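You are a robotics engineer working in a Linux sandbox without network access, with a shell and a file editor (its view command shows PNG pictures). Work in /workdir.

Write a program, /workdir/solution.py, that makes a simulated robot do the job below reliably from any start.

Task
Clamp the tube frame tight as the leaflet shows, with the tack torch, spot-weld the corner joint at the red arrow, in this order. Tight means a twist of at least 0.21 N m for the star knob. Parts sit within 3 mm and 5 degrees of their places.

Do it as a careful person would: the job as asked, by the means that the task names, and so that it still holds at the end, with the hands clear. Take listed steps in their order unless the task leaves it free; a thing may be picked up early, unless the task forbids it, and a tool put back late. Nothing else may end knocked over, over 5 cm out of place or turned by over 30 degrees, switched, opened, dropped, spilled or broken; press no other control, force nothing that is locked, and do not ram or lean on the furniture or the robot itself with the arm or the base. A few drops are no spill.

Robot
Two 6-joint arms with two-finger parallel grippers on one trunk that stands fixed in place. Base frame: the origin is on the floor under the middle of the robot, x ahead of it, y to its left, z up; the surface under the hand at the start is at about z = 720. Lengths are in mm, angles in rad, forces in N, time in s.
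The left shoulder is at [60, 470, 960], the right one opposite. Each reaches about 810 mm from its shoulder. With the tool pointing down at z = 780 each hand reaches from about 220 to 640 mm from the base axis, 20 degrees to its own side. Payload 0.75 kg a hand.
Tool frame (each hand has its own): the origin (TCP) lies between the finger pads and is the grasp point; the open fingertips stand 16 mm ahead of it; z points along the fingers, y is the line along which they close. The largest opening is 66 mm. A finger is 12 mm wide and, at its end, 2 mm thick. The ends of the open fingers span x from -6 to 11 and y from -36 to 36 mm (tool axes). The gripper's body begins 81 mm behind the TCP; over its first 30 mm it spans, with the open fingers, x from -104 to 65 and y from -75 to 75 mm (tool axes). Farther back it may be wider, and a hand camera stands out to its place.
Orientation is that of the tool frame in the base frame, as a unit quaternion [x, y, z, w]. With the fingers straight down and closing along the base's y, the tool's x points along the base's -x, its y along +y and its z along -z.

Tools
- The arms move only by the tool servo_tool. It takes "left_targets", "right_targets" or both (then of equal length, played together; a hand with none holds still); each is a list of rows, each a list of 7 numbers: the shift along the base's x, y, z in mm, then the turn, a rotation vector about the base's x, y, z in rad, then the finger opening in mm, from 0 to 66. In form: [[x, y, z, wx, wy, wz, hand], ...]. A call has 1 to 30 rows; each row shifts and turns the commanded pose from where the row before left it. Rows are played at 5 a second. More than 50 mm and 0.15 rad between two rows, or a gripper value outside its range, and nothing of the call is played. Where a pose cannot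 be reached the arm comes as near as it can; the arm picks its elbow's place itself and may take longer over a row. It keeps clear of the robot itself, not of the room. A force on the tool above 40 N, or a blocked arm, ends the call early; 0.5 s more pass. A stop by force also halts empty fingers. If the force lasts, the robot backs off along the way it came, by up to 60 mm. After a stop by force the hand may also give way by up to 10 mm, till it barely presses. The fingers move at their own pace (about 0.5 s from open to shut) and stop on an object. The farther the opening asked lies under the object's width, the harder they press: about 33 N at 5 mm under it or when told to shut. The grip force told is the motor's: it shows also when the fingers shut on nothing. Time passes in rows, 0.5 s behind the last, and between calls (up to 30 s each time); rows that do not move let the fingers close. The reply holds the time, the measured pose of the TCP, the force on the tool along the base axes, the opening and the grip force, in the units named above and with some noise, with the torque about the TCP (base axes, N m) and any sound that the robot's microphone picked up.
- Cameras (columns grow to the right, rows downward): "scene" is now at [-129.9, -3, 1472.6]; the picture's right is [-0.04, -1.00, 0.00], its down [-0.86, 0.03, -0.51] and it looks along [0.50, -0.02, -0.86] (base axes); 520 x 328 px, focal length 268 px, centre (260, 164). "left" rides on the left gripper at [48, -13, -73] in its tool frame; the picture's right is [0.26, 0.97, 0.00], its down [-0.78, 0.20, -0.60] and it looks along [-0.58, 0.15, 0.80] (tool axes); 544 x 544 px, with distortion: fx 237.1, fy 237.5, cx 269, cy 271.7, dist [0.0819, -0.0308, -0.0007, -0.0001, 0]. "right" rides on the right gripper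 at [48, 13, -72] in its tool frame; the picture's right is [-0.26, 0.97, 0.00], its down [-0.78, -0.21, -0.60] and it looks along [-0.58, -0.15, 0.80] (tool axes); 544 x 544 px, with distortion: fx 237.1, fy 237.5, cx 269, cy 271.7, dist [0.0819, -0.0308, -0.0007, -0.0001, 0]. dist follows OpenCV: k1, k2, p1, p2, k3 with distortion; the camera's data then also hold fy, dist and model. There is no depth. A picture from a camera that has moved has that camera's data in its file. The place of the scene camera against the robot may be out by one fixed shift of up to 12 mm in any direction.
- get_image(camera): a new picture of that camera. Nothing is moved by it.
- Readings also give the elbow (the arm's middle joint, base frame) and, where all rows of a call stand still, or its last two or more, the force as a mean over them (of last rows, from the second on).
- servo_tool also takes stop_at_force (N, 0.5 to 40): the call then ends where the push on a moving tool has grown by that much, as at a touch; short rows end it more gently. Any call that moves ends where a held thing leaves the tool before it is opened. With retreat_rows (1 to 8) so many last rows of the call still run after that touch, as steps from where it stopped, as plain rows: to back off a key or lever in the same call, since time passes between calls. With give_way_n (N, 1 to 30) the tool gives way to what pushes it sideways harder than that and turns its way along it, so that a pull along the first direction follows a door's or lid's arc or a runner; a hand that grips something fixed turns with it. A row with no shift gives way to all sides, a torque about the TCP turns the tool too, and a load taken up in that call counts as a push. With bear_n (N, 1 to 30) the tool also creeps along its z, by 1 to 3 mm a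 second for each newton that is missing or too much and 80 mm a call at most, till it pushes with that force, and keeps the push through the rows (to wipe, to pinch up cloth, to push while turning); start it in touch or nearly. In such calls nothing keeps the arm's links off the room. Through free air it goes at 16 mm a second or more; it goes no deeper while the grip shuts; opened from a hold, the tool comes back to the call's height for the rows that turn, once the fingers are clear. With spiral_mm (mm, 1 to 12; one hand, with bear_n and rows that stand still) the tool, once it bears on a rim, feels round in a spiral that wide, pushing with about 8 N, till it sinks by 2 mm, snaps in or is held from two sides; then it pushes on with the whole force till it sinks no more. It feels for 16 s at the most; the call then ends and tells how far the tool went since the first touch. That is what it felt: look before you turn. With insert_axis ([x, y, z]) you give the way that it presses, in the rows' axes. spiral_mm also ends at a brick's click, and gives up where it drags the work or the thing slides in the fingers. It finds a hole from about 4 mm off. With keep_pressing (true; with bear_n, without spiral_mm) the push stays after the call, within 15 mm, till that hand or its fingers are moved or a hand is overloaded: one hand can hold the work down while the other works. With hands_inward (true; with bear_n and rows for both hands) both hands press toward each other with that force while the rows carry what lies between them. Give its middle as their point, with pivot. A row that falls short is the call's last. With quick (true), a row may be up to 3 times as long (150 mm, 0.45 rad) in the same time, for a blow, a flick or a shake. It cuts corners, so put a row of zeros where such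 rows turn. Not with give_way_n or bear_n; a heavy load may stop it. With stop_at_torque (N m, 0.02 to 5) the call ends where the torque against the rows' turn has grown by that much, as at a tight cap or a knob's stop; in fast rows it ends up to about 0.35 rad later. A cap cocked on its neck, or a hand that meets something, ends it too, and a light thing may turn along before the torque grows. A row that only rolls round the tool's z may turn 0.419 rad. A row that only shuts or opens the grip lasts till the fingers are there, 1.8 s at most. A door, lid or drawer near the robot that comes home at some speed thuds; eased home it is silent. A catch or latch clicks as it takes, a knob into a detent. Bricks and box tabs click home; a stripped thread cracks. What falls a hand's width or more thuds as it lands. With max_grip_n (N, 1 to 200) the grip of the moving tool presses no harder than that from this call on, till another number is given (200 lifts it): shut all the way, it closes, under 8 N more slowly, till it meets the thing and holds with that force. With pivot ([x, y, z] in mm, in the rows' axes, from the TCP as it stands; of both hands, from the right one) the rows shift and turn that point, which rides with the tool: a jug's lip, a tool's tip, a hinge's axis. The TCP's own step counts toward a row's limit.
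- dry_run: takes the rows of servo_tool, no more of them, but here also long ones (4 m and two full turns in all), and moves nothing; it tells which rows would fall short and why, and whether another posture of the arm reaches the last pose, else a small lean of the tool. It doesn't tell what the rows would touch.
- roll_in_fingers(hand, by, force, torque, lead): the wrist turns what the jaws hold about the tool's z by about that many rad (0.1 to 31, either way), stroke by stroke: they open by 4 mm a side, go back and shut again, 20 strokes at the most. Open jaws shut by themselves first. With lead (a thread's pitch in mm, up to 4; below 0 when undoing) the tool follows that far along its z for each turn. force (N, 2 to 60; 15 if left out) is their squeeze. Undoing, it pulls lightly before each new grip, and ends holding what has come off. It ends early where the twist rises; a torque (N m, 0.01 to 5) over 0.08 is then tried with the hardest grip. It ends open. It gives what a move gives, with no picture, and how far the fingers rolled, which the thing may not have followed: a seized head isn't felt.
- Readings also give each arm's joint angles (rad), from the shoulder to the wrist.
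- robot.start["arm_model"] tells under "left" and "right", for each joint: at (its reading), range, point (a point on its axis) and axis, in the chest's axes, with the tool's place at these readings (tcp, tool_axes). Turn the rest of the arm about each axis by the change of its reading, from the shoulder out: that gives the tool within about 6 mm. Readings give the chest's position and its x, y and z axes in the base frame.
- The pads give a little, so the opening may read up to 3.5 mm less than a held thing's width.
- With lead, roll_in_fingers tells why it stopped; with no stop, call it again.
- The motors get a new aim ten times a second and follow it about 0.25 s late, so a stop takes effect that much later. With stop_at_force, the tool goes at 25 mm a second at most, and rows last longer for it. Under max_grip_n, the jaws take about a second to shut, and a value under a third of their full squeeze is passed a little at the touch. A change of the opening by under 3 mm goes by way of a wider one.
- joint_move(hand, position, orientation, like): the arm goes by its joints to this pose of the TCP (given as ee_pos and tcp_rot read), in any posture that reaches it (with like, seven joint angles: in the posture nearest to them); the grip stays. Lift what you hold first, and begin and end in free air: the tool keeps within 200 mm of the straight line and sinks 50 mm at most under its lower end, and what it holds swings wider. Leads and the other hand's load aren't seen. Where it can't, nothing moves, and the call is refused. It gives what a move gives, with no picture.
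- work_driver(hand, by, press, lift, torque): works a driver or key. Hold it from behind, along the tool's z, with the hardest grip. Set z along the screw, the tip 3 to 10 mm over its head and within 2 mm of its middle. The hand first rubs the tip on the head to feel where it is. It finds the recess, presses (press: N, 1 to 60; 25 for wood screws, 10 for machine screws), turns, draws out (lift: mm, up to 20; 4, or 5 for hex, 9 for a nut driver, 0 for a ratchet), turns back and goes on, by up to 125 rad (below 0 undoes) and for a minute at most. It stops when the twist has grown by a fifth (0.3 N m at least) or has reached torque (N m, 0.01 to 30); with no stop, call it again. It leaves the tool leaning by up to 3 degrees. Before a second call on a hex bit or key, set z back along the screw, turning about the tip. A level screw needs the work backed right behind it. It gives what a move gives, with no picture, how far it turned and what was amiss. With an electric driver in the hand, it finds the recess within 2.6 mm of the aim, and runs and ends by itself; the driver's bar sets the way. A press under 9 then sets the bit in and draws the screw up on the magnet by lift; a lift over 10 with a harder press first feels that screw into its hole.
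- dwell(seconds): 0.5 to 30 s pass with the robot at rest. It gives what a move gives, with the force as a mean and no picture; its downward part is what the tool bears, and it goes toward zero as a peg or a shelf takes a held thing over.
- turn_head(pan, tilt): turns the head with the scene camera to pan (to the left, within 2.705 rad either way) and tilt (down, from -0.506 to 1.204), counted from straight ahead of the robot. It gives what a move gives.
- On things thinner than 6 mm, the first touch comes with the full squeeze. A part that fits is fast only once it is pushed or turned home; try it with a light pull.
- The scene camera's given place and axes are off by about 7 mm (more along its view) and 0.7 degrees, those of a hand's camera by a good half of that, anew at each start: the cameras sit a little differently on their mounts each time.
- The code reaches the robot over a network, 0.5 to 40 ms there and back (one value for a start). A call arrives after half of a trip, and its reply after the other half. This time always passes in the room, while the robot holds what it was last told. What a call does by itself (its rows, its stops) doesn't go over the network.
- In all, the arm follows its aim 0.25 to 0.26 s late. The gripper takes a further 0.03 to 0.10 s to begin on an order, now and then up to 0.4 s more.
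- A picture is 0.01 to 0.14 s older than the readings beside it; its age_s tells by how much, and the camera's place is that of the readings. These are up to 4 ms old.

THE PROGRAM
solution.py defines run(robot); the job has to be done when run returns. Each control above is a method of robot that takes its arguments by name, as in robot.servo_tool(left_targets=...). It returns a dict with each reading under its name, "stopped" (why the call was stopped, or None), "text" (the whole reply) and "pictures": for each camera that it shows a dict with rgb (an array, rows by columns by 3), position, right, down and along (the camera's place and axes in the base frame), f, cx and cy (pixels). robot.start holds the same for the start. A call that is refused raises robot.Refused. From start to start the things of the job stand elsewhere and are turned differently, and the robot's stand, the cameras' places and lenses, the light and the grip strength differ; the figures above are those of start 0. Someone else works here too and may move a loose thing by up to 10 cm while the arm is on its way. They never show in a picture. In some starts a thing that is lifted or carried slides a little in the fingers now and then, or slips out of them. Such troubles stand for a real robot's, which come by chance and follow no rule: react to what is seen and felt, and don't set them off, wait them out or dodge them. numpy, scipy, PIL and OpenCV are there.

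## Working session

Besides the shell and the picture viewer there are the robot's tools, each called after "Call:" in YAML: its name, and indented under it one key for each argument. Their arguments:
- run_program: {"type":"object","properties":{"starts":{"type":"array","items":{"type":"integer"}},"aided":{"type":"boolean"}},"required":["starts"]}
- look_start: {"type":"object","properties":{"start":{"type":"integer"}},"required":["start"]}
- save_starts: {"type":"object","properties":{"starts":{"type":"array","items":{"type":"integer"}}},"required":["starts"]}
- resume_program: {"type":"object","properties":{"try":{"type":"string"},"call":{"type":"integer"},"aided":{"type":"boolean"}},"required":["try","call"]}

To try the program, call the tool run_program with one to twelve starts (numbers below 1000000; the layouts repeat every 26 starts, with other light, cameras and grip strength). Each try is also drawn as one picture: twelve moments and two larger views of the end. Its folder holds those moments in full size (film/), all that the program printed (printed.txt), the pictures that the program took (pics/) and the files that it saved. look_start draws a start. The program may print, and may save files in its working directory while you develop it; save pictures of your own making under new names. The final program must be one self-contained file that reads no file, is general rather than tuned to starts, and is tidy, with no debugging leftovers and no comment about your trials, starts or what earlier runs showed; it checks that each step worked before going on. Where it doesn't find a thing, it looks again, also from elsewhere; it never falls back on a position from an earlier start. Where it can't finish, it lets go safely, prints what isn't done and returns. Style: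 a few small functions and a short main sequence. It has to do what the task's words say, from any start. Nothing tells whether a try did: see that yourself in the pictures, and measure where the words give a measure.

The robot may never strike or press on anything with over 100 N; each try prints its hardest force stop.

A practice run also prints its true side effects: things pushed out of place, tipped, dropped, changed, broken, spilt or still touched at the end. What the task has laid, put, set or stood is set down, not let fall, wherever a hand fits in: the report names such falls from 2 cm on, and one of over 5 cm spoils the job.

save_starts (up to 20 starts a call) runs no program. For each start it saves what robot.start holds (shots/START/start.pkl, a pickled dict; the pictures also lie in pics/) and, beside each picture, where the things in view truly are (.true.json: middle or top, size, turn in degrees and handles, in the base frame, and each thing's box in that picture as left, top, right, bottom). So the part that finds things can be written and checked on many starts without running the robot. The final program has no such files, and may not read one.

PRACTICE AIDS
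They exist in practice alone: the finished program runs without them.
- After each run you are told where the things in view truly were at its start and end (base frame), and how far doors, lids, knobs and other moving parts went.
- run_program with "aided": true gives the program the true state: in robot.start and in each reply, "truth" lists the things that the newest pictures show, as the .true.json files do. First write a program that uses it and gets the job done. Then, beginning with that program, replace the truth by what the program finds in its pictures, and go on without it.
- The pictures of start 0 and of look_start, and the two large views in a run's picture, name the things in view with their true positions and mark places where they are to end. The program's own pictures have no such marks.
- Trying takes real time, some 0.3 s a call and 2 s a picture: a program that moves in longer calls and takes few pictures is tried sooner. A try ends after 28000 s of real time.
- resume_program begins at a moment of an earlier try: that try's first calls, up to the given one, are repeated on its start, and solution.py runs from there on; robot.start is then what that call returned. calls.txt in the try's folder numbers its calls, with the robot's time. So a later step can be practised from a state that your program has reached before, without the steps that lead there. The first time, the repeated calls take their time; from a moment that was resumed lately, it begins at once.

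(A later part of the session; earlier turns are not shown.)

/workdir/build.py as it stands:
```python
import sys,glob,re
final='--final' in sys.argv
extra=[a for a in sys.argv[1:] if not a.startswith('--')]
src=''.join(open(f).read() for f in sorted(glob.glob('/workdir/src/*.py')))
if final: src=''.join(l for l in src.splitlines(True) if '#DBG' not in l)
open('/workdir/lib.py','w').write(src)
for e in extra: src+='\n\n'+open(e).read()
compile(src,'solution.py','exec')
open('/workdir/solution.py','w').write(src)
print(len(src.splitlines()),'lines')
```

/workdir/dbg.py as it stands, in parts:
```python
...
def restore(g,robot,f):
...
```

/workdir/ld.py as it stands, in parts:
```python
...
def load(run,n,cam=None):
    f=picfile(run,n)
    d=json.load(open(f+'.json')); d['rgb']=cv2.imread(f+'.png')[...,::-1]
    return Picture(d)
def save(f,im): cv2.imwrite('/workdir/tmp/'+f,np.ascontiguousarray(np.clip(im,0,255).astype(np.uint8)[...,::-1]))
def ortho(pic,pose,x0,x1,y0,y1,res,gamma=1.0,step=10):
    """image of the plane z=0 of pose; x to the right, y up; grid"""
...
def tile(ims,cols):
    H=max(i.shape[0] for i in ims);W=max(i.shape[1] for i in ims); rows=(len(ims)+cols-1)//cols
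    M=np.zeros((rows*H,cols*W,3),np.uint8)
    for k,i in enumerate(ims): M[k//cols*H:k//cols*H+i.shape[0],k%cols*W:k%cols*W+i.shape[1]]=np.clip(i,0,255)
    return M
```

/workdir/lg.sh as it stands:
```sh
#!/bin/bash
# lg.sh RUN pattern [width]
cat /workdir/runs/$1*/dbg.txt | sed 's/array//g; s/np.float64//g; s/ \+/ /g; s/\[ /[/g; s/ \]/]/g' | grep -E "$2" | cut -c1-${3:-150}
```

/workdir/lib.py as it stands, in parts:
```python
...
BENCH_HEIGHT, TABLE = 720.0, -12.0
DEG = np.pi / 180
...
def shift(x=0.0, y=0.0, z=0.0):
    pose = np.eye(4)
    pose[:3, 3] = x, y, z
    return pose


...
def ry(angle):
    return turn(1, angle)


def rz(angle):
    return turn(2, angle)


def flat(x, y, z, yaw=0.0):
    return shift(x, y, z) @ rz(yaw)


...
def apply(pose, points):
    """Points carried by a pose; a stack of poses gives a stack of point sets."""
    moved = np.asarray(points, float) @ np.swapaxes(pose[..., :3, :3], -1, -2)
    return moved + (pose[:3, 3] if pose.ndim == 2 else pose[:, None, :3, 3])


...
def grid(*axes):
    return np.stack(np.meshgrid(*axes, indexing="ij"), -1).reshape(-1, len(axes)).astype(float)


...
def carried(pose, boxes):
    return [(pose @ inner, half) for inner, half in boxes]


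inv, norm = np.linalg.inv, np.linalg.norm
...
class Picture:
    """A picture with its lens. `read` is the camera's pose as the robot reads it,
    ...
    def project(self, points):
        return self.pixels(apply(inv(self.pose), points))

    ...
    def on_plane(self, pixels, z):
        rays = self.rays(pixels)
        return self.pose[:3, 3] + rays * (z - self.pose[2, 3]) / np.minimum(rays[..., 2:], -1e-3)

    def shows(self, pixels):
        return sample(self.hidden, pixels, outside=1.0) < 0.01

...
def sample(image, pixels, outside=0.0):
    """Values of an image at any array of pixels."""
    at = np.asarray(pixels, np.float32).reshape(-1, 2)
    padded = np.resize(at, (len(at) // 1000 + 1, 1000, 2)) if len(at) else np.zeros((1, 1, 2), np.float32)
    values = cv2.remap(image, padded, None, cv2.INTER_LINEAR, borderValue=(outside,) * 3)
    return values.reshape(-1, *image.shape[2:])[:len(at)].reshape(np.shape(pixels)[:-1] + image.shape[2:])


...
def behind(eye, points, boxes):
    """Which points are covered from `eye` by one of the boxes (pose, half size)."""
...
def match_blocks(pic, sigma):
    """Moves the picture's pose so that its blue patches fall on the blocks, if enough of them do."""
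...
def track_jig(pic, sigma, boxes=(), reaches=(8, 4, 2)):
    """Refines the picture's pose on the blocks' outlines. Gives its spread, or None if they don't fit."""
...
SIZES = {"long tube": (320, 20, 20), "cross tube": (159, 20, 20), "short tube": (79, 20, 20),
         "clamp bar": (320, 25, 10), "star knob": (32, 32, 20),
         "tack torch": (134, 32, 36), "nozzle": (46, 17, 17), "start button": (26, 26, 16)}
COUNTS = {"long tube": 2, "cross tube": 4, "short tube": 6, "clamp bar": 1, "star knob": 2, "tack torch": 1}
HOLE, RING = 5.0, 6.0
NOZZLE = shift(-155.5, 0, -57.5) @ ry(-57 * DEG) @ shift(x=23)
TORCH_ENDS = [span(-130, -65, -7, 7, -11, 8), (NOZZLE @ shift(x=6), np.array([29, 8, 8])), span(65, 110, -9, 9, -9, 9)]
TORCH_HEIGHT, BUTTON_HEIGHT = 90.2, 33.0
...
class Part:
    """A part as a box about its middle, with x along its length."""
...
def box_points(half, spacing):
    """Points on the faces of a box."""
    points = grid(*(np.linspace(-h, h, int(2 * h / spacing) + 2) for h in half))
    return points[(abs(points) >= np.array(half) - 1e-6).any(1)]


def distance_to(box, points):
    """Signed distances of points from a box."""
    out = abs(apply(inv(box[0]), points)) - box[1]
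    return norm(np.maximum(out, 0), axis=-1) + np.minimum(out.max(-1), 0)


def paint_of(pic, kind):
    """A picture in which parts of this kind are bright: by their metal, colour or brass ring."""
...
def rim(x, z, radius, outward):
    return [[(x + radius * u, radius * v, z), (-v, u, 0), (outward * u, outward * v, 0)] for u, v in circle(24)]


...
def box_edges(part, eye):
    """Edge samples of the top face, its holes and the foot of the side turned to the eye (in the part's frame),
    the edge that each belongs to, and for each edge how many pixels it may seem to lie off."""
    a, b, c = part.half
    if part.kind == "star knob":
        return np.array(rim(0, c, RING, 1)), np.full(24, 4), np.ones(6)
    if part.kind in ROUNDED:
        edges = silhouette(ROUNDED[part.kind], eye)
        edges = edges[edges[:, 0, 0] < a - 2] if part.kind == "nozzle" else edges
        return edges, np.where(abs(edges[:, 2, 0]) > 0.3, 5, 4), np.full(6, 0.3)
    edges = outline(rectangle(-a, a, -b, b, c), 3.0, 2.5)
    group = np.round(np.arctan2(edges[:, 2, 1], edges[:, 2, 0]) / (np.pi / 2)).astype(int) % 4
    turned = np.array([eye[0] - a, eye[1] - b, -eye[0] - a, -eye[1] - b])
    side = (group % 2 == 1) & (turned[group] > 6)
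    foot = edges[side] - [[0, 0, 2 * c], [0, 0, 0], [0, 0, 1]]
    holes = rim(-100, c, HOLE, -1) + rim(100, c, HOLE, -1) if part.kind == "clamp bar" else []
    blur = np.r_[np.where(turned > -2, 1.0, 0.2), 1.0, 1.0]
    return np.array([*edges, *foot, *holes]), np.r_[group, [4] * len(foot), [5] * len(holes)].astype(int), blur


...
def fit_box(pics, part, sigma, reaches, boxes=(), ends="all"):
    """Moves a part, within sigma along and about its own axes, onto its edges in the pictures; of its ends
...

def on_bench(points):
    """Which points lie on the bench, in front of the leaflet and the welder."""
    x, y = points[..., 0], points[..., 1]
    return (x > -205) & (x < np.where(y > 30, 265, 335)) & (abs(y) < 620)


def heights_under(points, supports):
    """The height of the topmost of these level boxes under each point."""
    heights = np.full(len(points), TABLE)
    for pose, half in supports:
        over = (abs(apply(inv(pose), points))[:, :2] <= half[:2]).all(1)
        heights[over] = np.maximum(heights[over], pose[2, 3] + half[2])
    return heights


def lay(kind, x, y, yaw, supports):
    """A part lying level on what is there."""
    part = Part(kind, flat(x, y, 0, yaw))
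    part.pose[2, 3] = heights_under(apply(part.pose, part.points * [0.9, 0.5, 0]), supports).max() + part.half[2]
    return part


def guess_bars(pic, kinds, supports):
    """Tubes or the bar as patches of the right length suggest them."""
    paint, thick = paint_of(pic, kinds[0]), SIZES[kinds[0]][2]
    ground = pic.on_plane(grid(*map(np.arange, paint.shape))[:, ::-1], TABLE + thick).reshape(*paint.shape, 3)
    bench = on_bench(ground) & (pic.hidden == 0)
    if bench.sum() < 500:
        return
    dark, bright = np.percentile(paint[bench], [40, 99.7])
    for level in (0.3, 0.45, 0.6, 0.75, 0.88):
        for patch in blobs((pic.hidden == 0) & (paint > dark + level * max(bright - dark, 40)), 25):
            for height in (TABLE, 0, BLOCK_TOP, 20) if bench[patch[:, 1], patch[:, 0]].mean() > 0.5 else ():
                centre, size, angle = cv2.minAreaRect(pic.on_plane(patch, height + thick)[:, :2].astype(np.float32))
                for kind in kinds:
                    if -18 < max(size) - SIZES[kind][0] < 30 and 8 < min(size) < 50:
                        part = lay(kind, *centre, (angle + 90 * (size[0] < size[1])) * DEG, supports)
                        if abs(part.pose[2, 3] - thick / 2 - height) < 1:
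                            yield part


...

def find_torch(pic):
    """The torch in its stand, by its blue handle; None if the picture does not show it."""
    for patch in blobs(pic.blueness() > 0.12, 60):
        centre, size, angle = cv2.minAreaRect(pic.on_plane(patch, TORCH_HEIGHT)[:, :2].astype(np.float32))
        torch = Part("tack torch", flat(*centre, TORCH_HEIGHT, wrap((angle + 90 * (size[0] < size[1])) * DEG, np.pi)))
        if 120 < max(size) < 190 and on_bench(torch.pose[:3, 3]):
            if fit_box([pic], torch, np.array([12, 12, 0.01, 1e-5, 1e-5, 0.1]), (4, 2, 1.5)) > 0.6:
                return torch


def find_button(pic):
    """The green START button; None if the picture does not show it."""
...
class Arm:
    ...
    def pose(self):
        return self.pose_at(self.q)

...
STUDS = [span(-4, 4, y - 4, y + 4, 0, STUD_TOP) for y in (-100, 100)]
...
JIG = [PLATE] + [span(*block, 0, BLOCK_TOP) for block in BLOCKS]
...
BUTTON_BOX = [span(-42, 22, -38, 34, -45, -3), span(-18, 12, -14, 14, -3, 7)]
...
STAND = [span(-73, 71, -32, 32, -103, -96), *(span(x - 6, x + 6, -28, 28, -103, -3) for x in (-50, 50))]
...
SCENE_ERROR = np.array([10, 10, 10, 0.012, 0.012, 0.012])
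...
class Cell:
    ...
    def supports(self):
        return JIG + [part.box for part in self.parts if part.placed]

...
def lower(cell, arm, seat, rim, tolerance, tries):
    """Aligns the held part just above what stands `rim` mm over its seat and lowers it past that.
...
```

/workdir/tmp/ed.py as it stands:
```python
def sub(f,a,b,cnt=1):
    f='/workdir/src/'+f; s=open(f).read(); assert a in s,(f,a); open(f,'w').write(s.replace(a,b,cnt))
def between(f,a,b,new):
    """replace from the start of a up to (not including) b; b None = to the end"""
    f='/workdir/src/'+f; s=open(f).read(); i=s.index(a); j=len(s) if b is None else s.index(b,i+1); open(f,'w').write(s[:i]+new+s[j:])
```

```bash
cd /workdir && cat > tmp/s2.py <<'E'
import sys; sys.path.insert(0,'/workdir')
from show import *
import lib,dbg
def cellof(run,k=0):
    fs=sorted(glob.glob(run+'/state_*.pkl'),key=lambda f:int(f.split('_')[-1][:-4]))
    class R: start={}
    return dbg.restore(vars(lib),R,fs[k])
if __name__=='__main__':
  ims=[]
  for run,n in (('051_start27',475),('051_start29',598),('051_start28',568)):
    run='runs/'+run; c=cellof(run,-1)
    p=load(run,n); p.pose=c.base@p.read
    log,_=pickle.load(open(run+'/log.pkl','rb'))
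    tr=[l for l in log if l[0]==n][0][3]['truth']
    o=inv(c.base)[:3,3]; J=np.array([round((o[0]-15)/50)*50+15,round((o[1]-40)/50)*50+40,732])
    print(run,[(np.array(t['centre'])-J,t['yaw']) for t in tr if t['name']=='clamp bar'])
    for part in guess_bars(p,['clamp bar'],c.supports()):
        g=part.pose[:3,3].copy(); scale = p.focal[0] / norm(part.pose[:3, 3] - p.pose[:3, 3])
        s=fit_box([p], part, np.array([12, 12, 0.01, 1e-5, 1e-5, 0.1]), (max(10 * scale, 3), max(4 * scale, 2), 1.5))
        print(g,part.pose[:3,3],s,part.info)
    im=ortho(p,shift(z=-2),-220,340,-620,620,1.5,step=50); ims.append(im)
  save('a.png',tile(ims,3))
E
python3 tmp/s2.py
```

```text
runs/051_start27 [(array([ 95., 459.,  -7.]), -7.0)]
[ 92.25 456.6   -7.  ] [ 93.09 458.34  -7.  ] 0.42424242424242425 (321, 321, 66, 20)
[ 92.79 456.75  -7.  ] [ 93.11 458.34  -7.  ] 0.42424242424242425 (321, 321, 66, 20)
[ 90.43 456.51  -7.  ] [ 93.06 458.34  -7.  ] 0.42424242424242425 (321, 321, 66, 20)
[ 91.71 456.66  -7.  ] [ 93.09 458.34  -7.  ] 0.42424242424242425 (321, 321, 66, 20)
runs/051_start29 [(array([ 52., 497.,  -7.]), 14.0)]
[ 49.01 494.24  -7.  ] [ 51.18 495.49  -7.  ] 0.5303030303030303 (321, 321, 66, 25)
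[ 49.18 493.88  -7.  ] [ 51.18 495.5   -7.  ] 0.5303030303030303 (321, 321, 66, 25)
[ 51.75 494.56  -7.  ] [ 51.23 495.51  -7.  ] 0.5303030303030303 (321, 321, 66, 25)
[ 47.97 494.39  -7.  ] [ 51.16 495.49  -7.  ] 0.5303030303030303 (321, 321, 66, 25)
runs/051_start28 [(array([ 23., 497.,  -7.]), 162.0)]
[ 22.55 494.75  -7.  ] [ 23.72 497.11  -7.  ] 0.5939393939393939 (321, 321, 66, 28)
[ 22.03 494.81  -7.  ] [ 23.68 497.13  -7.  ] 0.5939393939393939 (321, 321, 66, 28)
[ 21.24 496.68  -7.  ] [ 23.7  497.12  -7.  ] 0.5939393939393939 (321, 321, 66, 28)
[ 20.19 494.03  -7.  ] [ 23.66 497.14  -7.  ] 0.5939393939393939 (321, 321, 66, 28)
```

View /workdir/tmp/a.png

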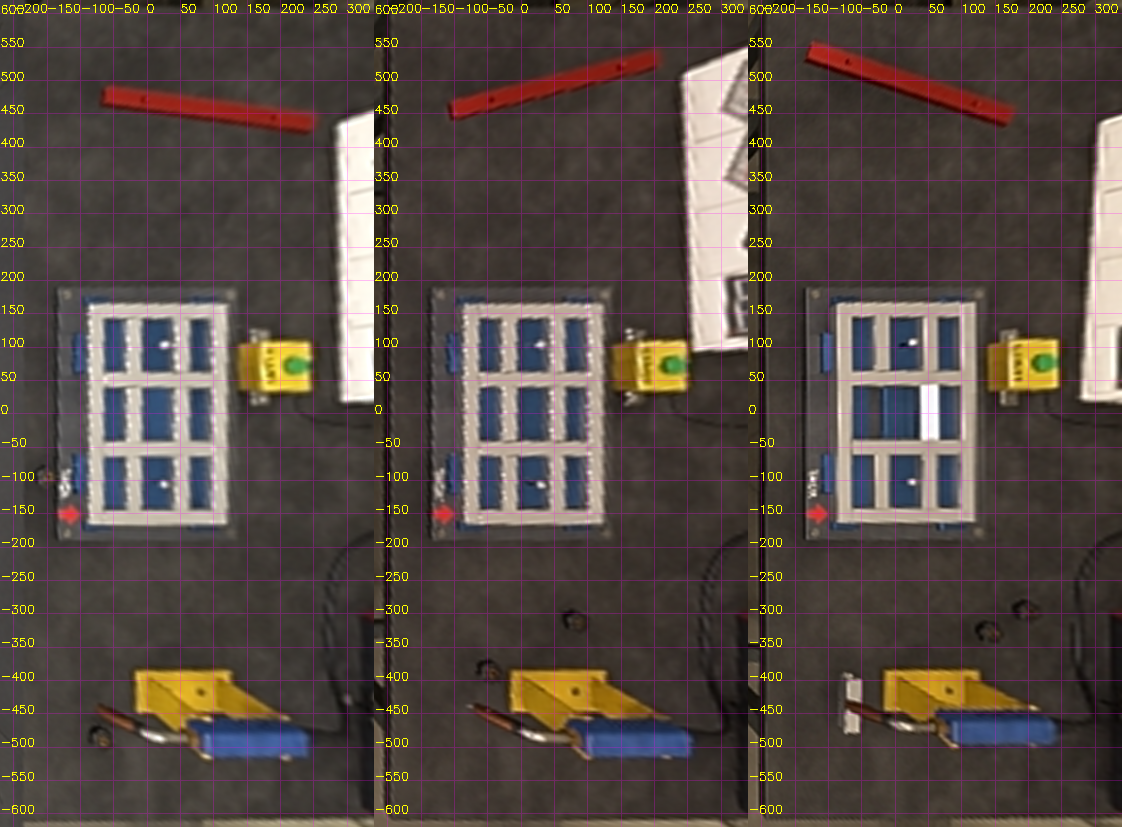

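```bash
cd /workdir && ./lg.sh 051_start28 "^\[(41[0-9]|42[0-5]|50[3-9]|51[0-8]) " 170; echo; ./lg.sh 051_start42 "^\[(30[0-9]|31[0-5]) " 170; echo; ./lg.sh 051_start29 "^\[(21[0-9]|22[0-9]|23[0-5]) " 170
```

```text
[410 715s] watch 1.0 (34, 34, 8, 8) [-0.98 -0. -0.08 0. 0.25 0.] T-err [-0.29 0.12 -0.59] yaw 0.1 tilt 0/0.2
[412 716s] watch 0.84 (34, 32, 0, 0) [0. -0. 0.06 0. 0.28 0.] T-err [0.69 -0.87 -0.9] yaw 0.1 tilt 8/7.4
[412 716s] steer [0.86 -2.56 -5.04 0.86 -2.38 -4.86]
[413 718s] steer [0.49 -0.69 -0.54 0.49 -0.68 0.09]
[415 725s] press [-0.06 1.19 5.83 -0.06 1.37 5.61]
[416 725s] press [0.08 0.84 5.44 0.08 1.22 5.41]
[417 726s] press [0.24 0.36 5.33 0.23 0.96 5.43]
[418 726s] watch 0.84 (34, 34, 0, 0) [0. -0. 0.05 0. 0.18 0.] T-err [0.72 -0.55 -0.69] yaw 0.3 tilt 0/0.1
[418 726s] in? [-0.43 1.51 5.23 -0.43 1.94 5.39]
[425 734s] check 0.6 (135, 81, 0, 0) [0. -3. -7.2 0. -3.09 -7.19] T-err [-5.05 -1. -10.19] yaw -0.1 tilt 31/0.0
[425 734s] AGAIN the short tube is not in its seat
[503 875s] watch 0.84 (34, 30, 0, 0) [0.01 0. -0.53 -0. -0.34 0.] T-err [-0.04 -1.18 -0.03] yaw -0.3 tilt 0/0.3
[505 877s] watch 0.89 (36, 32, 9, 8) [-1.77 0. -0.54 -0. -0.49 0.] T-err [0.08 -0.11 -0.5] yaw 0.3 tilt 8/7.7
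[505 877s] steer [-3.73 0.95 1.46 -3.73 1.37 0.83]
[506 879s] steer [-0.97 0.92 1.16 -0.98 1.19 0.99]
[508 885s] press [-0.8 0.45 5.89 -0.8 1.19 5.56]
[509 886s] press [-0.71 0.47 6.01 -0.71 1.32 5.64]
[510 887s] press [-0.72 0.53 5.78 -0.73 1.43 5.76]
[511 887s] watch 0.84 (34, 33, 0, 0) [0.04 0.01 -0.99 -0. -1.48 -0.01] T-err [0.18 -1.08 -0.62] yaw 0.5 tilt 0/1.3
[511 887s] in? [0.28 0.99 4.64 0.26 1.63 6.13]
[518 894s] check 0.77 (115, 88, 0, 0) [-0.26 -4.81 1.45 -0.31 -3.23 -0.83] T-err [-5.02 -1. -2.69] yaw 0.1 tilt 31/1.7
[518 894s] AGAIN the short tube is not in its seat

[300 470s] watch 1.0 (31, 31, 8, 8) [0.35 -0. 0.03 0. -0.09 -0.] T-err [-0.05 0.11 -2.16] yaw 0.3 tilt 0/0.2
[302 472s] watch 0.94 (31, 29, 8, 8) [0.37 0. 0.2 0. 0.01 -0.] T-err [-0.02 -0.45 -1.79] yaw -0.0 tilt 8/7.2
[302 472s] steer [2.29 2.09 2.06 2.29 2.06 2.]
[303 474s] steer [-0.16 -0.38 0.1 -0.16 -0.4 -0.07]
[305 481s] press [1.27 3.29 5.41 1.27 3.66 5.86]
[306 481s] press [1.37 3.28 5.51 1.37 3.66 5.96]
[307 482s] press [1.43 3.18 5.31 1.42 3.55 5.99]
[308 482s] watch 0.84 (31, 31, 0, 0) [0. 0. 0.04 -0. 0.84 -0.] T-err [0.61 -0.14 -2.18] yaw 0.2 tilt 1/0.5
[308 482s] in? [1.09 3.52 6.03 1.09 3.84 5.62]
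[315 490s] check 0.62 (162, 100, 0, 0) [0.08 -0.98 5.91 0.08 -0.17 6.54] T-err [0.43 1. 3.22] yaw -0.4 tilt 60/0.5
[315 490s] AGAIN the short tube is not in its seat

[211 358s] watch 0.89 (73, 65, 16, 12) [-0.37 0. -0.42 -0. 0.19 0.01] T-err [0.35 0.09 -0.99] yaw -0.3 tilt 1/0.4
[213 360s] watch 0.92 (74, 68, 8, 8) [-0.86 0. -0.48 -0. 0.27 0.01] T-err [-0.77 -0.4 -1.41] yaw 0.2 tilt 2/3.0
[213 360s] steer [-1.41 1.4 -4.51 -1.42 1.86 -6.11]
[214 362s] steer [0.89 -0.63 1.97 0.89 -0.64 3.28]
[216 367s] press [0.01 -2.64 5.68 0.01 -3.41 6.5]
[217 368s] press [-0.41 -1.44 5.96 -0.42 -2.23 6.13]
[218 369s] press [-0.02 -1.43 7.06 -0.02 -2.24 7.23]
[219 369s] watch 0.84 (76, 65, 0, 0) [-0.01 0. 0.23 0. -1.2 0.01] T-err [0.22 -0.76 -0.71] yaw -0.4 tilt 0/1.6
[219 369s] in? [1.53 -1.28 6.06 1.47 -2.32 10.53]
[222 373s] watch 0.84 (73, 61, 8, 8) [-0.89 0. -0.34 0. -0.51 0.03] T-err [-0.78 0.27 -1.02] yaw 0.1 tilt 2/0.8
[224 375s] watch 0.91 (74, 67, 8, 8) [-1.2 -0. -0.55 0. -0.46 0.04] T-err [-1.17 -0.18 -1.34] yaw 0.2 tilt 2/3.3
[224 375s] steer [0.22 1.63 -4.87 0.21 2.1 -5.82]
[225 376s] steer [-0.43 0.38 -0.22 -0.43 0.24 -0.6]
[227 382s] press [-0.33 -2.21 5.34 -0.33 -2.73 5.43]
[228 383s] press [-0.63 -1.88 5.43 -0.63 -2.72 5.53]
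[229 384s] press [-0.59 -1.39 5.87 -0.59 -2.23 5.66]
[230 384s] watch 0.78 (73, 57, 0, 0) [-0.04 0. 0.49 -0. -2.55 0.02] T-err [0.32 -0.76 -0.97] yaw -0.3 tilt 1/2.2
[230 384s] in? [1.75 -1.4 4.05 1.64 -2.26 10.03]
[233 388s] watch 0.78 (76, 59, 8, 8) [-0.65 0. 0. -0. -2.17 0.03] T-err [-0.23 -0.05 -0.7] yaw -0.1 tilt 3/0.5
[235 390s] watch 0.79 (75, 59, 8, 8) [-1.55 0. -0.62 -0. -1.51 0.04] T-err [-1.4 0. -1.29] yaw -0.9 tilt 1/2.8
[235 390s] steer [-1.33 1.89 -8.01 -1.35 2.23 -10.4]
```

```bash
cd /workdir && cat > tmp/slips.py <<'E'
import sys,glob,pickle,numpy as np
np.set_printoptions(precision=0,suppress=True,linewidth=200)
for run in sorted(r for pat in sys.argv[1:] for r in glob.glob('/workdir/runs/'+pat+'*')):
    try: log,_=pickle.load(open(run+'/log.pkl','rb'))
    except Exception: continue
    for i,(n,name,kw,rep) in enumerate(log):
        st=rep.get('stopped')
        if st and 'force' not in st.lower()[:30]:
            side='left' if 'left_targets' in kw else 'right'
            prev=[l for l in log[:i] if side+'_ee_pos' in l[3]]
            k=max(j for j,l in enumerate(prev) if l[3][side+'_grip_width']>36)
            g=prev[k+1][3]
            print(run[-12:],n,side,st[:50],'| grip at',np.array(g[side+'_ee_pos']),'w',g[side+'_grip_width'],'t+%.1f'%(rep['t']-g['t']),'calls',len(prev)-k,'start',np.array(prev[-1][3][side+'_ee_pos'])-g[side+'_ee_pos'],'end',np.array(rep[side+'_ee_pos'])-g[side+'_ee_pos'],'dur %.1f'%(rep['t']-prev[-1][3]['t']),'rows',len(kw.get(side+'_targets',[])))
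E
python3 tmp/slips.py 0 | cut -c1-230
```

```text
/018_start17 43 right stopped in row 18 (right hand): the torque grew by | grip at [ 514. -207.  785.] w 30.2 t+5.2 calls 2 start [0. 0. 0.] end [ 2. -2. -1.] dur 5.2 rows 18
/018_start17 53 right stopped in row 5 (right hand): the torque grew by  | grip at [ 514. -204.  797.] w 31.1 t+1.7 calls 2 start [0. 0. 0.] end [2. 2. 1.] dur 1.7 rows 18
/018_start17 63 right stopped in row 4 (right hand): the torque grew by  | grip at [ 514. -207.  790.] w 30.8 t+1.5 calls 2 start [0. 0. 0.] end [ 0. -1. -0.] dur 1.5 rows 18
/018_start17 73 right stopped in row 9 (right hand): the torque grew by  | grip at [ 515. -207.  789.] w 31.1 t+3.8 calls 2 start [0. 0. 0.] end [-1. -3. -1.] dur 3.8 rows 18
/018_start17 79 right stopped in row 11 (right hand): the torque grew by | grip at [ 515. -207.  788.] w 31.1 t+3.8 calls 2 start [0. 0. 0.] end [-4. -3. -1.] dur 3.8 rows 18
/018_start17 85 right stopped in row 11 (right hand): the torque grew by | grip at [ 515. -207.  789.] w 31.3 t+4.1 calls 2 start [0. 0. 0.] end [-3. -3. -2.] dur 4.1 rows 18
/019_start17 17 right stopped in row 9 (right hand): the arm was blocked | grip at [ 514. -209.  773.] w 28.1 t+2.2 calls 2 start [0. 0. 0.] end [ 1. -6.  0.] dur 2.2 rows 11Traceback (most recent call last):
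  File "/workdir/tmp/slips.py", line 12, in <module>
    g=prev[k+1][3]
      ~~~~^^^^^
IndexError: list index out of range
```

```bash
cd /workdir && sed -i "s/if st and 'force' not in st.lower()\[:30\]:/if st and not any(w in st for w in ('force','torque','blocked')):/; s/st\[:50\]/st[-42:]/" tmp/slips.py && python3 tmp/slips.py 03 04 05 | cut -c1-230; grep -h "slid\|slip" runs/051*/printed.txt | sort | uniq -c
```

```text
/050_start39 63 left the commanded pose is now the measured one | grip at [455. 517. 767.] w 33.0 t+7.1 calls 6 start [-3.  3. -2.] end [ 23. -36.  38.] dur 2.3 rows 26
/050_start46 177 right the commanded pose is now the measured one | grip at [410. -23. 782.] w 33.0 t+128.3 calls 80 start [ 51. -97.   2.] end [  56. -102.   25.] dur 1.7 rows 7
/051_start28 331 right the commanded pose is now the measured one | grip at [ 449. -181.  773.] w 28.0 t+8.4 calls 6 start [-1. -1.  1.] end [-58. 104.  40.] dur 3.5 rows 24
/051_start33 295 right the commanded pose is now the measured one | grip at [ 664. -226.  772.] w 31.1 t+7.5 calls 6 start [-4. -1.  2.] end [-4.  4. 91.] dur 2.6 rows 30
/051_start35 68 left the commanded pose is now the measured one | grip at [502. 157. 775.] w 28.1 t+9.2 calls 8 start [-5.  0. -3.] end [ -5.   2. 101.] dur 2.5 rows 30
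/051_start42 170 left the commanded pose is now the measured one | grip at [349. 415. 774.] w 27.9 t+6.7 calls 6 start [-3.  1. -0.] end [ 42. -70.  11.] dur 2.0 rows 12
      2 Looking again: the cross tube slipped out.
      1 Looking again: the long tube slipped out.
      2 Looking again: the short tube slipped out.
```

```bash
cd /workdir && ./lg.sh 051_start27 "^\[(20[3-6]|24[3-9]) " 170;  ./lg.sh 051_start29 "^\[(54[6-9]|55[0-8]) .*refind" 170; ./lg.sh 051_start43 "refind clamp" 170; python3 show.py -0.8,3 51:27 204 206 ; cp tmp/a.png tmp/b.png; python3 show.py -0.8,3 51:29 548 550 554; python3 - <<'E'
import cv2,numpy as np
a=cv2.imread('/workdir/tmp/a.png');b=cv2.imread('/workdir/tmp/b.png');cv2.imwrite('/workdir/tmp/a.png',np.vstack([b,a]))
E
```

```text
[204 322s] refind cross tube 0.61 (162, 150, 16, 7) [3.21 0.19 -0. 0. 0. 0.15] T-err [-9.14 1.2 -0.] yaw 0.1 tilt 0/0.0
[206 324s] refind cross tube 0.0 (108, 100, 16, 0) [-0. 0.02 -0. 0. 0. -0.08] T-err [-9.14 1.18 -0.] yaw -0.0 tilt 0/0.0
[206 324s] AGAIN the cross tube is not where it was
[244 399s] refind cross tube 0.7 (162, 152, 16, 8) [-6.02 0.25 -0. 0. -0. 0.22] T-err [0.08 -0.05 -0.] yaw 0.1 tilt 0/0.0
[246 401s] refind cross tube 0.7 (162, 156, 16, 8) [-0.7 0.03 -0. 0. 0. -0.09] T-err [0.77 -0.17 -0.] yaw 0.0 tilt 0/0.0
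[249 404s] gripped 19.0 [-1.08 -0.27 -0.04] 24.1
[548 858s] refind short tube 1.0 (81, 81, 16, 16) [-1.02 2.4 -0. -0. 0. -0.87] T-err [-1.43 -0.34 -0.] yaw -0.3 tilt 0/0.0
[550 860s] refind short tube 0.0 (54, 50, 16, 0) [0.38 0.34 -0. 0. -0. -0.07] T-err [-1.67 0.1 -0.] yaw -0.4 tilt 0/0.0
[554 871s] refind short tube 1.0 (81, 81, 16, 16) [-1.22 2.51 -0. -0. 0. -1.02] T-err [-1.58 -0.51 -0.] yaw -0.5 tilt 0/0.0
[556 873s] refind short tube 0.7 (54, 48, 16, 8) [1.24 0.45 -0. 0. -0. -0.] T-err [-1.73 0.8 -0.] yaw -0.5 tilt 0/0.0
[508 817s] refind clamp bar 0.84 (309, 309, 57, 34) [-0.78 -0.46 -0. -0. -0. 0.39] T-err [0.37 -1. -0.] yaw 0.3 tilt 0/0.0
[510 819s] refind clamp bar 0.42 (174, 172, 43, 13) [-0.29 -0.01 -0. 0. -0. 0.] T-err [0.66 -1.07 -0.] yaw 0.3 tilt 0/0.0
[514 836s] refind clamp bar 0.79 (308, 308, 57, 32) [-0.6 -0.47 -0. -0. -0. 0.4] T-err [0.26 -1.06 -0.] yaw 0.3 tilt 0/0.0
[516 838s] refind clamp bar 1.0 (170, 170, 33, 33) [2.93 -0.34 -0. 0. -0. 0.05] T-err [-2.49 0.02 -0.] yaw 0.3 tilt 0/0.0
[533 868s] refind clamp bar 1.0 (290, 290, 57, 44) [6.49 1.65 -0. 0. -0. 1.23] T-err [-0.35 0.51 -0.] yaw 0.2 tilt 0/0.0
[535 870s] refind clamp bar 1.0 (158, 158, 33, 33) [0.86 -0.27 -0. -0. -0. -0.05] T-err [-0.6 -0.35 -0.] yaw 0.2 tilt 0/0.0
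```

View /workdir/tmp/a.png

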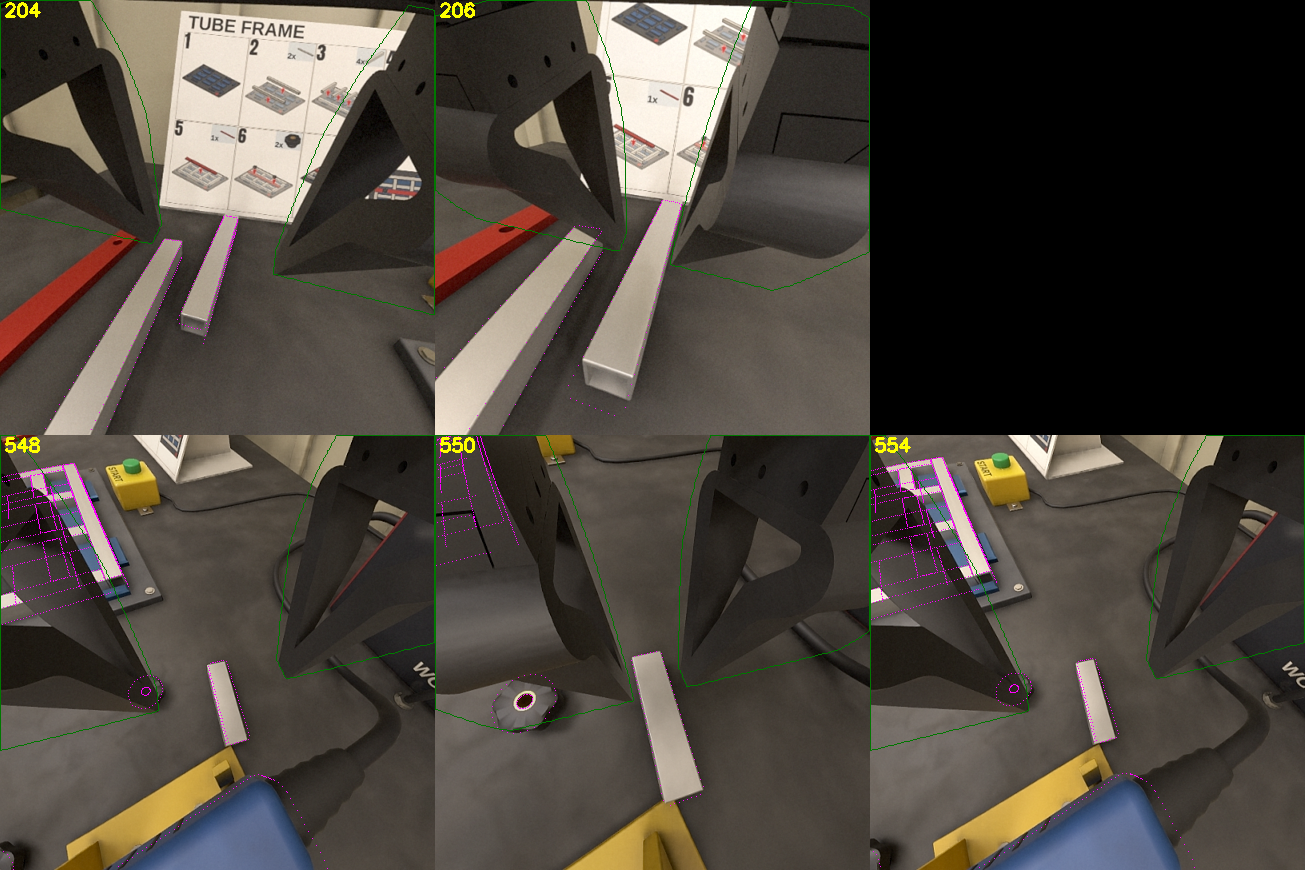

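```bash
cd /workdir && ls shots | wc -l; ls shots/0 shots/0/pics; cat > tmp/s3.py <<'E'
import sys; sys.path.insert(0,'/workdir')
from show import *
def shot(n):
    st=pickle.load(open(f'/workdir/shots/{n}/start.pkl','rb'))
    p=Picture(st['pictures']['scene']); p.pose=shift(z=TABLE-BENCH_HEIGHT)@p.read
    ok=match_blocks(p,SCENE_ERROR) and track_jig(p,SCENE_ERROR,reaches=(3,2,1.5)) is not None
    o=(p.read@inv(p.pose))[:3,3]; J=np.array([round((o[0]-15)/50)*50+15,round((o[1]-40)/50)*50+40,732])
    tr=json.load(open(glob.glob(f'/workdir/shots/{n}/pics/*scene.true.json')[0]))
    tr=tr if isinstance(tr,list) else tr['things']
    return p,ok,J,tr
if __name__=='__main__':
  for n in sorted(map(int,os.listdir('/workdir/shots'))):
    p,ok,J,tr=shot(n)
    if not ok: print(n,'no jig'); continue
    out=[]
    for kind in ('tube','bar'):
        f=paint_of(p,'clamp bar' if kind=='bar' else 'long tube')
        d=sample(f,p.project(grid(range(-150,250,5),range(-550,550,5),[-12])))
        v=[sample(f,p.project(np.array([t['centre']])-J+[0,0,10 if kind=='tube' else 5]))[0] for t in tr if t['name'].endswith(kind)]
        out+=[np.percentile(d,[10,40,60]).round(),np.percentile(v,[20,50,100]).round() if v else None]
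    print(n,*out,end=' | ' if n%2==0 else '\n')
E
python3 tmp/s3.py
```

```text
26
shots/0:
pics
start.pkl

shots/0/pics:
000_left.json
000_left.png
000_left.true.json
000_right.json
000_right.png
000_right.true.json
000_scene.json
000_scene.png
000_scene.true.json
0 [31. 45. 51.] [138. 141. 157.] [32. 45. 46.] [157. 157. 157.] | 1 [34. 49. 56.] [150. 153. 165.] [37. 50. 51.] [170. 170. 170.]
2 [29. 47. 52.] [ 87. 148. 161.] [33. 46. 48.] [160. 160. 160.] | 3 [24. 37. 42.] [123. 126. 149.] [34. 45. 46.] [138. 138. 138.]
4 [41. 56. 62.] [168. 174. 185.] [32. 47. 48.] [163. 163. 163.] | 5 [27. 44. 49.] [139. 142. 156.] [35. 47. 48.] [157. 157. 157.]
6 [23. 41. 47.] [131. 138. 149.] [36. 47. 49.] [155. 155. 155.] | 7 [32. 50. 55.] [154. 156. 172.] [30. 43. 44.] [147. 147. 147.]
8 [30. 47. 53.] [147. 148. 159.] [33. 46. 47.] [165. 165. 165.] | 9 [30. 43. 49.] [140. 145. 154.] [34. 44. 45.] [141. 141. 141.]
10 [31. 50. 57.] [154. 158. 171.] [33. 47. 49.] [166. 166. 166.] | 11 [30. 44. 50.] [140. 143. 159.] [30. 43. 44.] [154. 154. 154.]
12 [32. 47. 53.] [144. 149. 162.] [33. 46. 47.] [151. 151. 151.] | 13 [33. 47. 53.] [147. 149. 153.] [33. 47. 48.] [163. 163. 163.]
14 [31. 49. 55.] [152. 155. 173.] [32. 46. 48.] [165. 165. 165.] | 15 [29. 47. 53.] [143. 148. 165.] [34. 49. 50.] [172. 172. 172.]
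16 [36. 50. 56.] [151. 155. 170.] [30. 44. 45.] [162. 162. 162.] | 17 [33. 50. 56.] [153. 155. 160.] [35. 48. 49.] [170. 170. 170.]
18 [26. 44. 51.] [137. 145. 152.] [34. 48. 50.] [165. 165. 165.] | 19 [35. 53. 60.] [165. 174. 184.] [31. 46. 47.] [171. 171. 171.]
20 [33. 50. 56.] [156. 164. 179.] [34. 46. 47.] [167. 167. 167.] | 21 [31. 47. 52.] [150. 151. 159.] [32. 45. 46.] [156. 156. 156.]
22 [39. 53. 62.] [161. 167. 176.] [37. 53. 55.] [202. 202. 202.] | 23 [29. 47. 53.] [148. 153. 162.] [33. 46. 47.] [155. 155. 155.]
24 [28. 45. 51.] [141. 143. 153.] [33. 46. 47.] [160. 160. 160.] | 25 [27. 40. 46.] [125. 131. 143.] [35. 46. 48.] [158. 158. 158.]
```

```bash
cd /workdir && cp -r src tmp/src_0700 && cat tmp/ed.py && cd tmp && cat > e70.py <<'E'
from ed import *
sub('c_parts','''    side = (group % 2 == 1) & (turned[group] > 6)
    foot = edges[side] - [[0, 0, 2 * c], [0, 0, 0], [0, 0, 1]]
    holes = rim(-100, c, HOLE, -1) + rim(100, c, HOLE, -1) if part.kind == "clamp bar" else []
    blur = np.r_[np.where(turned > -2, 1.0, 0.2), 1.0, 1.0]
    return np.array([*edges, *foot, *holes]), np.r_[group, [4] * len(foot), [5] * len(holes)].astype(int), blur
''','''    side = turned[group] > np.where(group % 2, 6, 25)
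    foot = edges[side] - [[0, 0, 2 * c], [0, 0, 0], [0, 0, 1]]
    holes = rim(-100, c, HOLE, -1) + rim(100, c, HOLE, -1) if part.kind == "clamp bar" and norm(eye) < 500 else []
    blur = np.r_[np.where(turned > -2, 1.0, 0.2), 1.0, 1.0]
    return np.array([*edges, *foot, *holes]), np.r_[group, 5 - group[side] % 2, [5] * len(holes)].astype(int), blur
''')
sub('c_parts','its holes and the foot of the side turned to the eye','its holes and the feet of the faces turned to the eye')
between('c_parts','def on_bench(points):','def find_torch(pic):','''def on_bench(points):
    """Which points lie on the bench, in front of the leaflet and the welder."""
    x, y = points[..., 0], points[..., 1]
    return (x > -280) & (x < np.where(y > 30, 250, 335)) & (abs(y) < 620)


def heights_under(points, supports):
    """The height of the topmost of these level boxes under each point."""
    heights = np.full(len(points), TABLE)
    for pose, half in supports:
        over = (abs(apply(inv(pose), points))[:, :2] <= half[:2]).all(1)
        heights[over] = np.maximum(heights[over], pose[2, 3] + half[2])
    return heights


def lay(kind, x, y, yaw, supports):
    """A part lying on what is there; it slants if that leaves its middle lower."""
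    part = Part(kind, flat(x, y, 0, yaw))
    points = part.points * [0.95, 0.5, 0]
    heights = heights_under(apply(part.pose, points), supports)
    slants = np.arange(-30, 30.1, 0.5) * DEG * (kind != "star knob")
    middles = (heights + np.sin(slants)[:, None] * points[:, 0]).max(1) + abs(slants)
    part.pose = flat(x, y, middles.min(), yaw) @ ry(slants[middles.argmin()]) @ shift(z=part.half[2])
    return part


def paint_map(pic, kind, height, boxes):
    """The bench from above at that height: 1 where the kind's paint shows, -1 where none does,
    and 0 where nothing is seen but one of the boxes."""
    points, eye = grid(*MAP, [height]), pic.pose[:3, 3]
    pixels = pic.project(points)
    told = pic.shows(pixels) & on_bench(points)
    told[told] = ~behind(eye, eye + 2 * (points[told] - eye), [(pose, half + 4) for pose, half in boxes])
    paint = sample(paint_of(pic, kind), pixels)
    level = np.percentile(paint[told], 45) if told.any() else 1
    return (told * np.clip(1.4 * (paint / level - 2), -1, 1)).reshape(len(MAP[0]), -1).astype(np.float32)


def guess_bars(pic, kind, height, boxes):
    """Where the picture shows strips as large as this kind's top, the best first: their ends' pixels and their match."""
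    length, width, _ = np.array(SIZES[kind]) / 2
    paint, steps = paint_map(pic, kind, height, boxes), np.arange(-(length // 2.5) - 5, length // 2.5 + 6) * 2.5
    best, yaws = np.zeros_like(paint), np.zeros_like(paint)
    for yaw in np.arange(0, np.pi, 6 / length):
        along, aside, _ = abs(apply(rz(-yaw), grid(steps, steps, [0]))).T.reshape(3, len(steps), -1)
        core, beyond = (along < length) & (aside < width - 3), (abs(along - length - 6) < 5) & (aside < width - 3)
        beside = (along < length) & (abs(aside - width - 5) < 3)
        core, beyond, beside = (mask / mask.sum() for mask in (core, beyond, beside))
        fill = cv2.filter2D(np.minimum(paint, 3 * paint), -1, core, borderType=cv2.BORDER_CONSTANT)
        match = (fill > 0.25) * (fill - cv2.filter2D(paint, -1, 0.3 * (beyond + beside), borderType=cv2.BORDER_CONSTANT))
        yaws[match > best], best = yaw, np.maximum(best, match)
    peaks = np.argwhere((best > 0.35) & (best >= cv2.dilate(best, np.ones((9, 9)))))
    for i, j in sorted(peaks, key=lambda at: -best[tuple(at)])[:12]:
        yield pic.project(apply(flat(MAP[0][i], MAP[1][j], height, yaws[i, j]), [(-length, 0, 0), (length, 0, 0)])), best[i, j]


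def lay_under(pic, kind, pixels, height, supports):
    """A part lying so that its top's ends, which are about that high, show at these pixels."""
    heights = np.full((2, 1), height)
    for _ in range(3):
        a, b = pic.on_plane(pixels, heights)
        part = lay(kind, *(a + b)[:2] / 2, np.arctan2(*(b - a)[1::-1]), supports)
        heights = apply(part.pose, part.half * [(-1, 0, 1), (1, 0, 1)])[:, 2:]
    return part


def overlap(a, b):
    return distance_to(a.box, apply(b.pose, box_points(b.half * [1, 0, 0], 8))).min() < 3


def fit_roughly(pic, part, boxes):
    """Moves a lying part by up to a centimetre onto its edges in the picture, and gives how well it fits."""
    scale = pic.focal[0] / norm(part.pose[:3, 3] - pic.pose[:3, 3])
    return fit_box([pic], part, np.array([12, 12, 0.01, 1e-5, 1e-5, 0.1]), (max(10 * scale, 3), max(4 * scale, 2), 1.5), boxes)


def find_bars(pic, kind, boxes, supports):
    """The tubes or the bar that the picture shows besides the boxes, the clearest first."""
    found, thick = [], SIZES[kind][2]
    for height in (TABLE + thick, 12 + thick):
        for pixels, match in guess_bars(pic, kind, height, boxes):
            for part in (lay_under(pic, kind, pixels, start, supports) for start in (height, height + 12)):
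                fit = fit_roughly(pic, part, boxes)
                part.score = fit + match
                found += [part] * (fit > 0.45)
    parts = []
    for part in sorted(found, key=lambda part: -part.score):
        if not any(overlap(part, other) for other in parts):
            parts.append(part)
    return parts


''')
sub('c_parts','''HOLE, RING = 5.0, 6.0
''','''HOLE, RING = 5.0, 6.0
MAP = np.arange(-280, 340, 2.5), np.arange(-620, 620, 2.5)
''')
E
python3 e70.py && cd .. && python3 build.py && cat > tmp/s4.py <<'E'
import sys,time; sys.path.insert(0,'/workdir'); sys.path.insert(0,'/workdir/tmp')
from s3 import *
for n in map(int,sys.argv[1:]):
    p,ok,J,tr=shot(n)
    torch=find_torch(p); b=find_button(p)
    boxes=STUDS+torch.boxes+carried(torch.pose,STAND)+carried(b.pose,BUTTON_BOX); t0=time.time(); out=[]
    for kind in ('clamp bar','long tube','cross tube','short tube'):
        f=find_bars(p,kind,boxes,JIG)
        T=[t for t in tr if t['name']==kind]
        for k,part in enumerate(f[:COUNTS[kind]+1]):
            e=min((part.pose[:3,3]-(np.array(t['centre'])-J) for t in T),key=norm)
            out.append(('*' if k>=COUNTS[kind] else '')+f"{kind[0:2]}{part.score:.1f}"+(f"{e.round().astype(int)}".replace(' ',',').replace(',,',',') if norm(e)>5 else ''))
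        boxes=boxes+[q.box for q in f[:COUNTS[kind]]]
    print(n,' '.join(out),'%.0fs'%(time.time()-t0))
E
python3 tmp/s4.py 0 1 2 3 4 5
```

```text
def sub(f,a,b,cnt=1):
    f='/workdir/src/'+f; s=open(f).read(); assert a in s,(f,a); open(f,'w').write(s.replace(a,b,cnt))
def between(f,a,b,new):
    """replace from the start of a up to (not including) b; b None = to the end"""
    f='/workdir/src/'+f; s=open(f).read(); i=s.index(a); j=len(s) if b is None else s.index(b,i+1); open(f,'w').write(s[:i]+new+s[j:])Traceback (most recent call last):
  File "/workdir/tmp/e70.py", line 2, in <module>
    sub('c_parts','''    side = (group % 2 == 1) & (turned[group] > 6)
    ~~~^^^^^^^^^^^^^^^^^^^^^^^^^^^^^^^^^^^^^^^^^^^^^^^^^^^^^^^^^^^^^^^
        foot = edges[side] - [[0, 0, 2 * c], [0, 0, 0], [0, 0, 1]]
        ^^^^^^^^^^^^^^^^^^^^^^^^^^^^^^^^^^^^^^^^^^^^^^^^^^^^^^^^^^
    ...<7 lines>...
        return np.array([*edges, *foot, *holes]), np.r_[group, 5 - group[side] % 2, [5] * len(holes)].astype(int), blur
        ^^^^^^^^^^^^^^^^^^^^^^^^^^^^^^^^^^^^^^^^^^^^^^^^^^^^^^^^^^^^^^^^^^^^^^^^^^^^^^^^^^^^^^^^^^^^^^^^^^^^^^^^^^^^^^^
    ''')
    ^^^^
  File "/workdir/tmp/ed.py", line 2, in sub
    f='/workdir/src/'+f; s=open(f).read(); assert a in s,(f,a); open(f,'w').write(s.replace(a,b,cnt))
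                           ~~~~^^^
FileNotFoundError: [Errno 2] No such file or directory: '/workdir/src/c_parts'
python3.13: can't open file '/workdir/tmp/tmp/s4.py': [Errno 2] No such file or directory
```

```bash
cd /workdir/tmp && cat > ed.py <<'E'
import glob
def path(f): return glob.glob('/workdir/src/'+f+'*')[0]
def sub(f,a,b,cnt=1):
    f=path(f); s=open(f).read(); assert a in s,(f,a); open(f,'w').write(s.replace(a,b,cnt))
def between(f,a,b,new):
    """replace from the start of a up to (not including) b; b None = to the end"""
    f=path(f); s=open(f).read(); i=s.index(a); j=len(s) if b is None else s.index(b,i+1); open(f,'w').write(s[:i]+new+s[j:])
E
python3 e70.py; cd /workdir; python3 build.py; cat > tmp/s4.py <<'E'
import sys,time; sys.path.insert(0,'/workdir'); sys.path.insert(0,'/workdir/tmp')
from s3 import *
for n in map(int,sys.argv[1:]):
    p,ok,J,tr=shot(n)
    torch=find_torch(p); b=find_button(p)
    boxes=STUDS+torch.boxes+carried(torch.pose,STAND)+carried(b.pose,BUTTON_BOX); t0=time.time(); out=[]
    for kind in ('clamp bar','long tube','cross tube','short tube'):
        f=find_bars(p,kind,boxes,JIG)
        T=[t for t in tr if t['name']==kind]
        for k,part in enumerate(f[:COUNTS[kind]+1]):
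            e=min((part.pose[:3,3]-(np.array(t['centre'])-J) for t in T),key=norm)
            out.append(('*' if k>=COUNTS[kind] else '')+f"{kind[0:2]}{part.score:.1f}"+(str([round(v) for v in e]).replace(' ','') if norm(e)>5 else ''))
        boxes=boxes+[q.box for q in f[:COUNTS[kind]]]
    print(n,' '.join(out),'%.0fs'%(time.time()-t0))
E
python3 tmp/s4.py 0 1 2 3 4 5
```

```text
1714 linesTraceback (most recent call last):
  File "/workdir/tmp/s4.py", line 8, in <module>
    f=find_bars(p,kind,boxes,JIG)
  File "/workdir/lib.py", line 568, in find_bars
    found += [part] * (fit > 0.45)
             ~~~~~~~^~~~~~~~~~~~~~
TypeError: can't multiply sequence by non-int of type 'numpy.bool'
```

```bash
cd /workdir && sed -i 's/found += \[part\] \* (fit > 0.45)/found += [part] if fit > 0.45 else []/' src/c_parts.py && python3 build.py && python3 tmp/s4.py 0 1 2 3 4 5
```

```text
1714 lines
0 cl2.5 lo2.6 lo2.0[33,65,0] *lo2.0[-11,-1,0] cr2.5 cr2.4 cr1.5[-3,-64,0] cr1.2[73,-26,0] sh2.5 sh2.5 sh2.5 sh2.5 sh2.5 sh2.3 11sTraceback (most recent call last):
  File "/workdir/tmp/s4.py", line 6, in <module>
    boxes=STUDS+torch.boxes+carried(torch.pose,STAND)+carried(b.pose,BUTTON_BOX); t0=time.time(); out=[]
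                                                              ^^^^^^
AttributeError: 'NoneType' object has no attribute 'pose'
```

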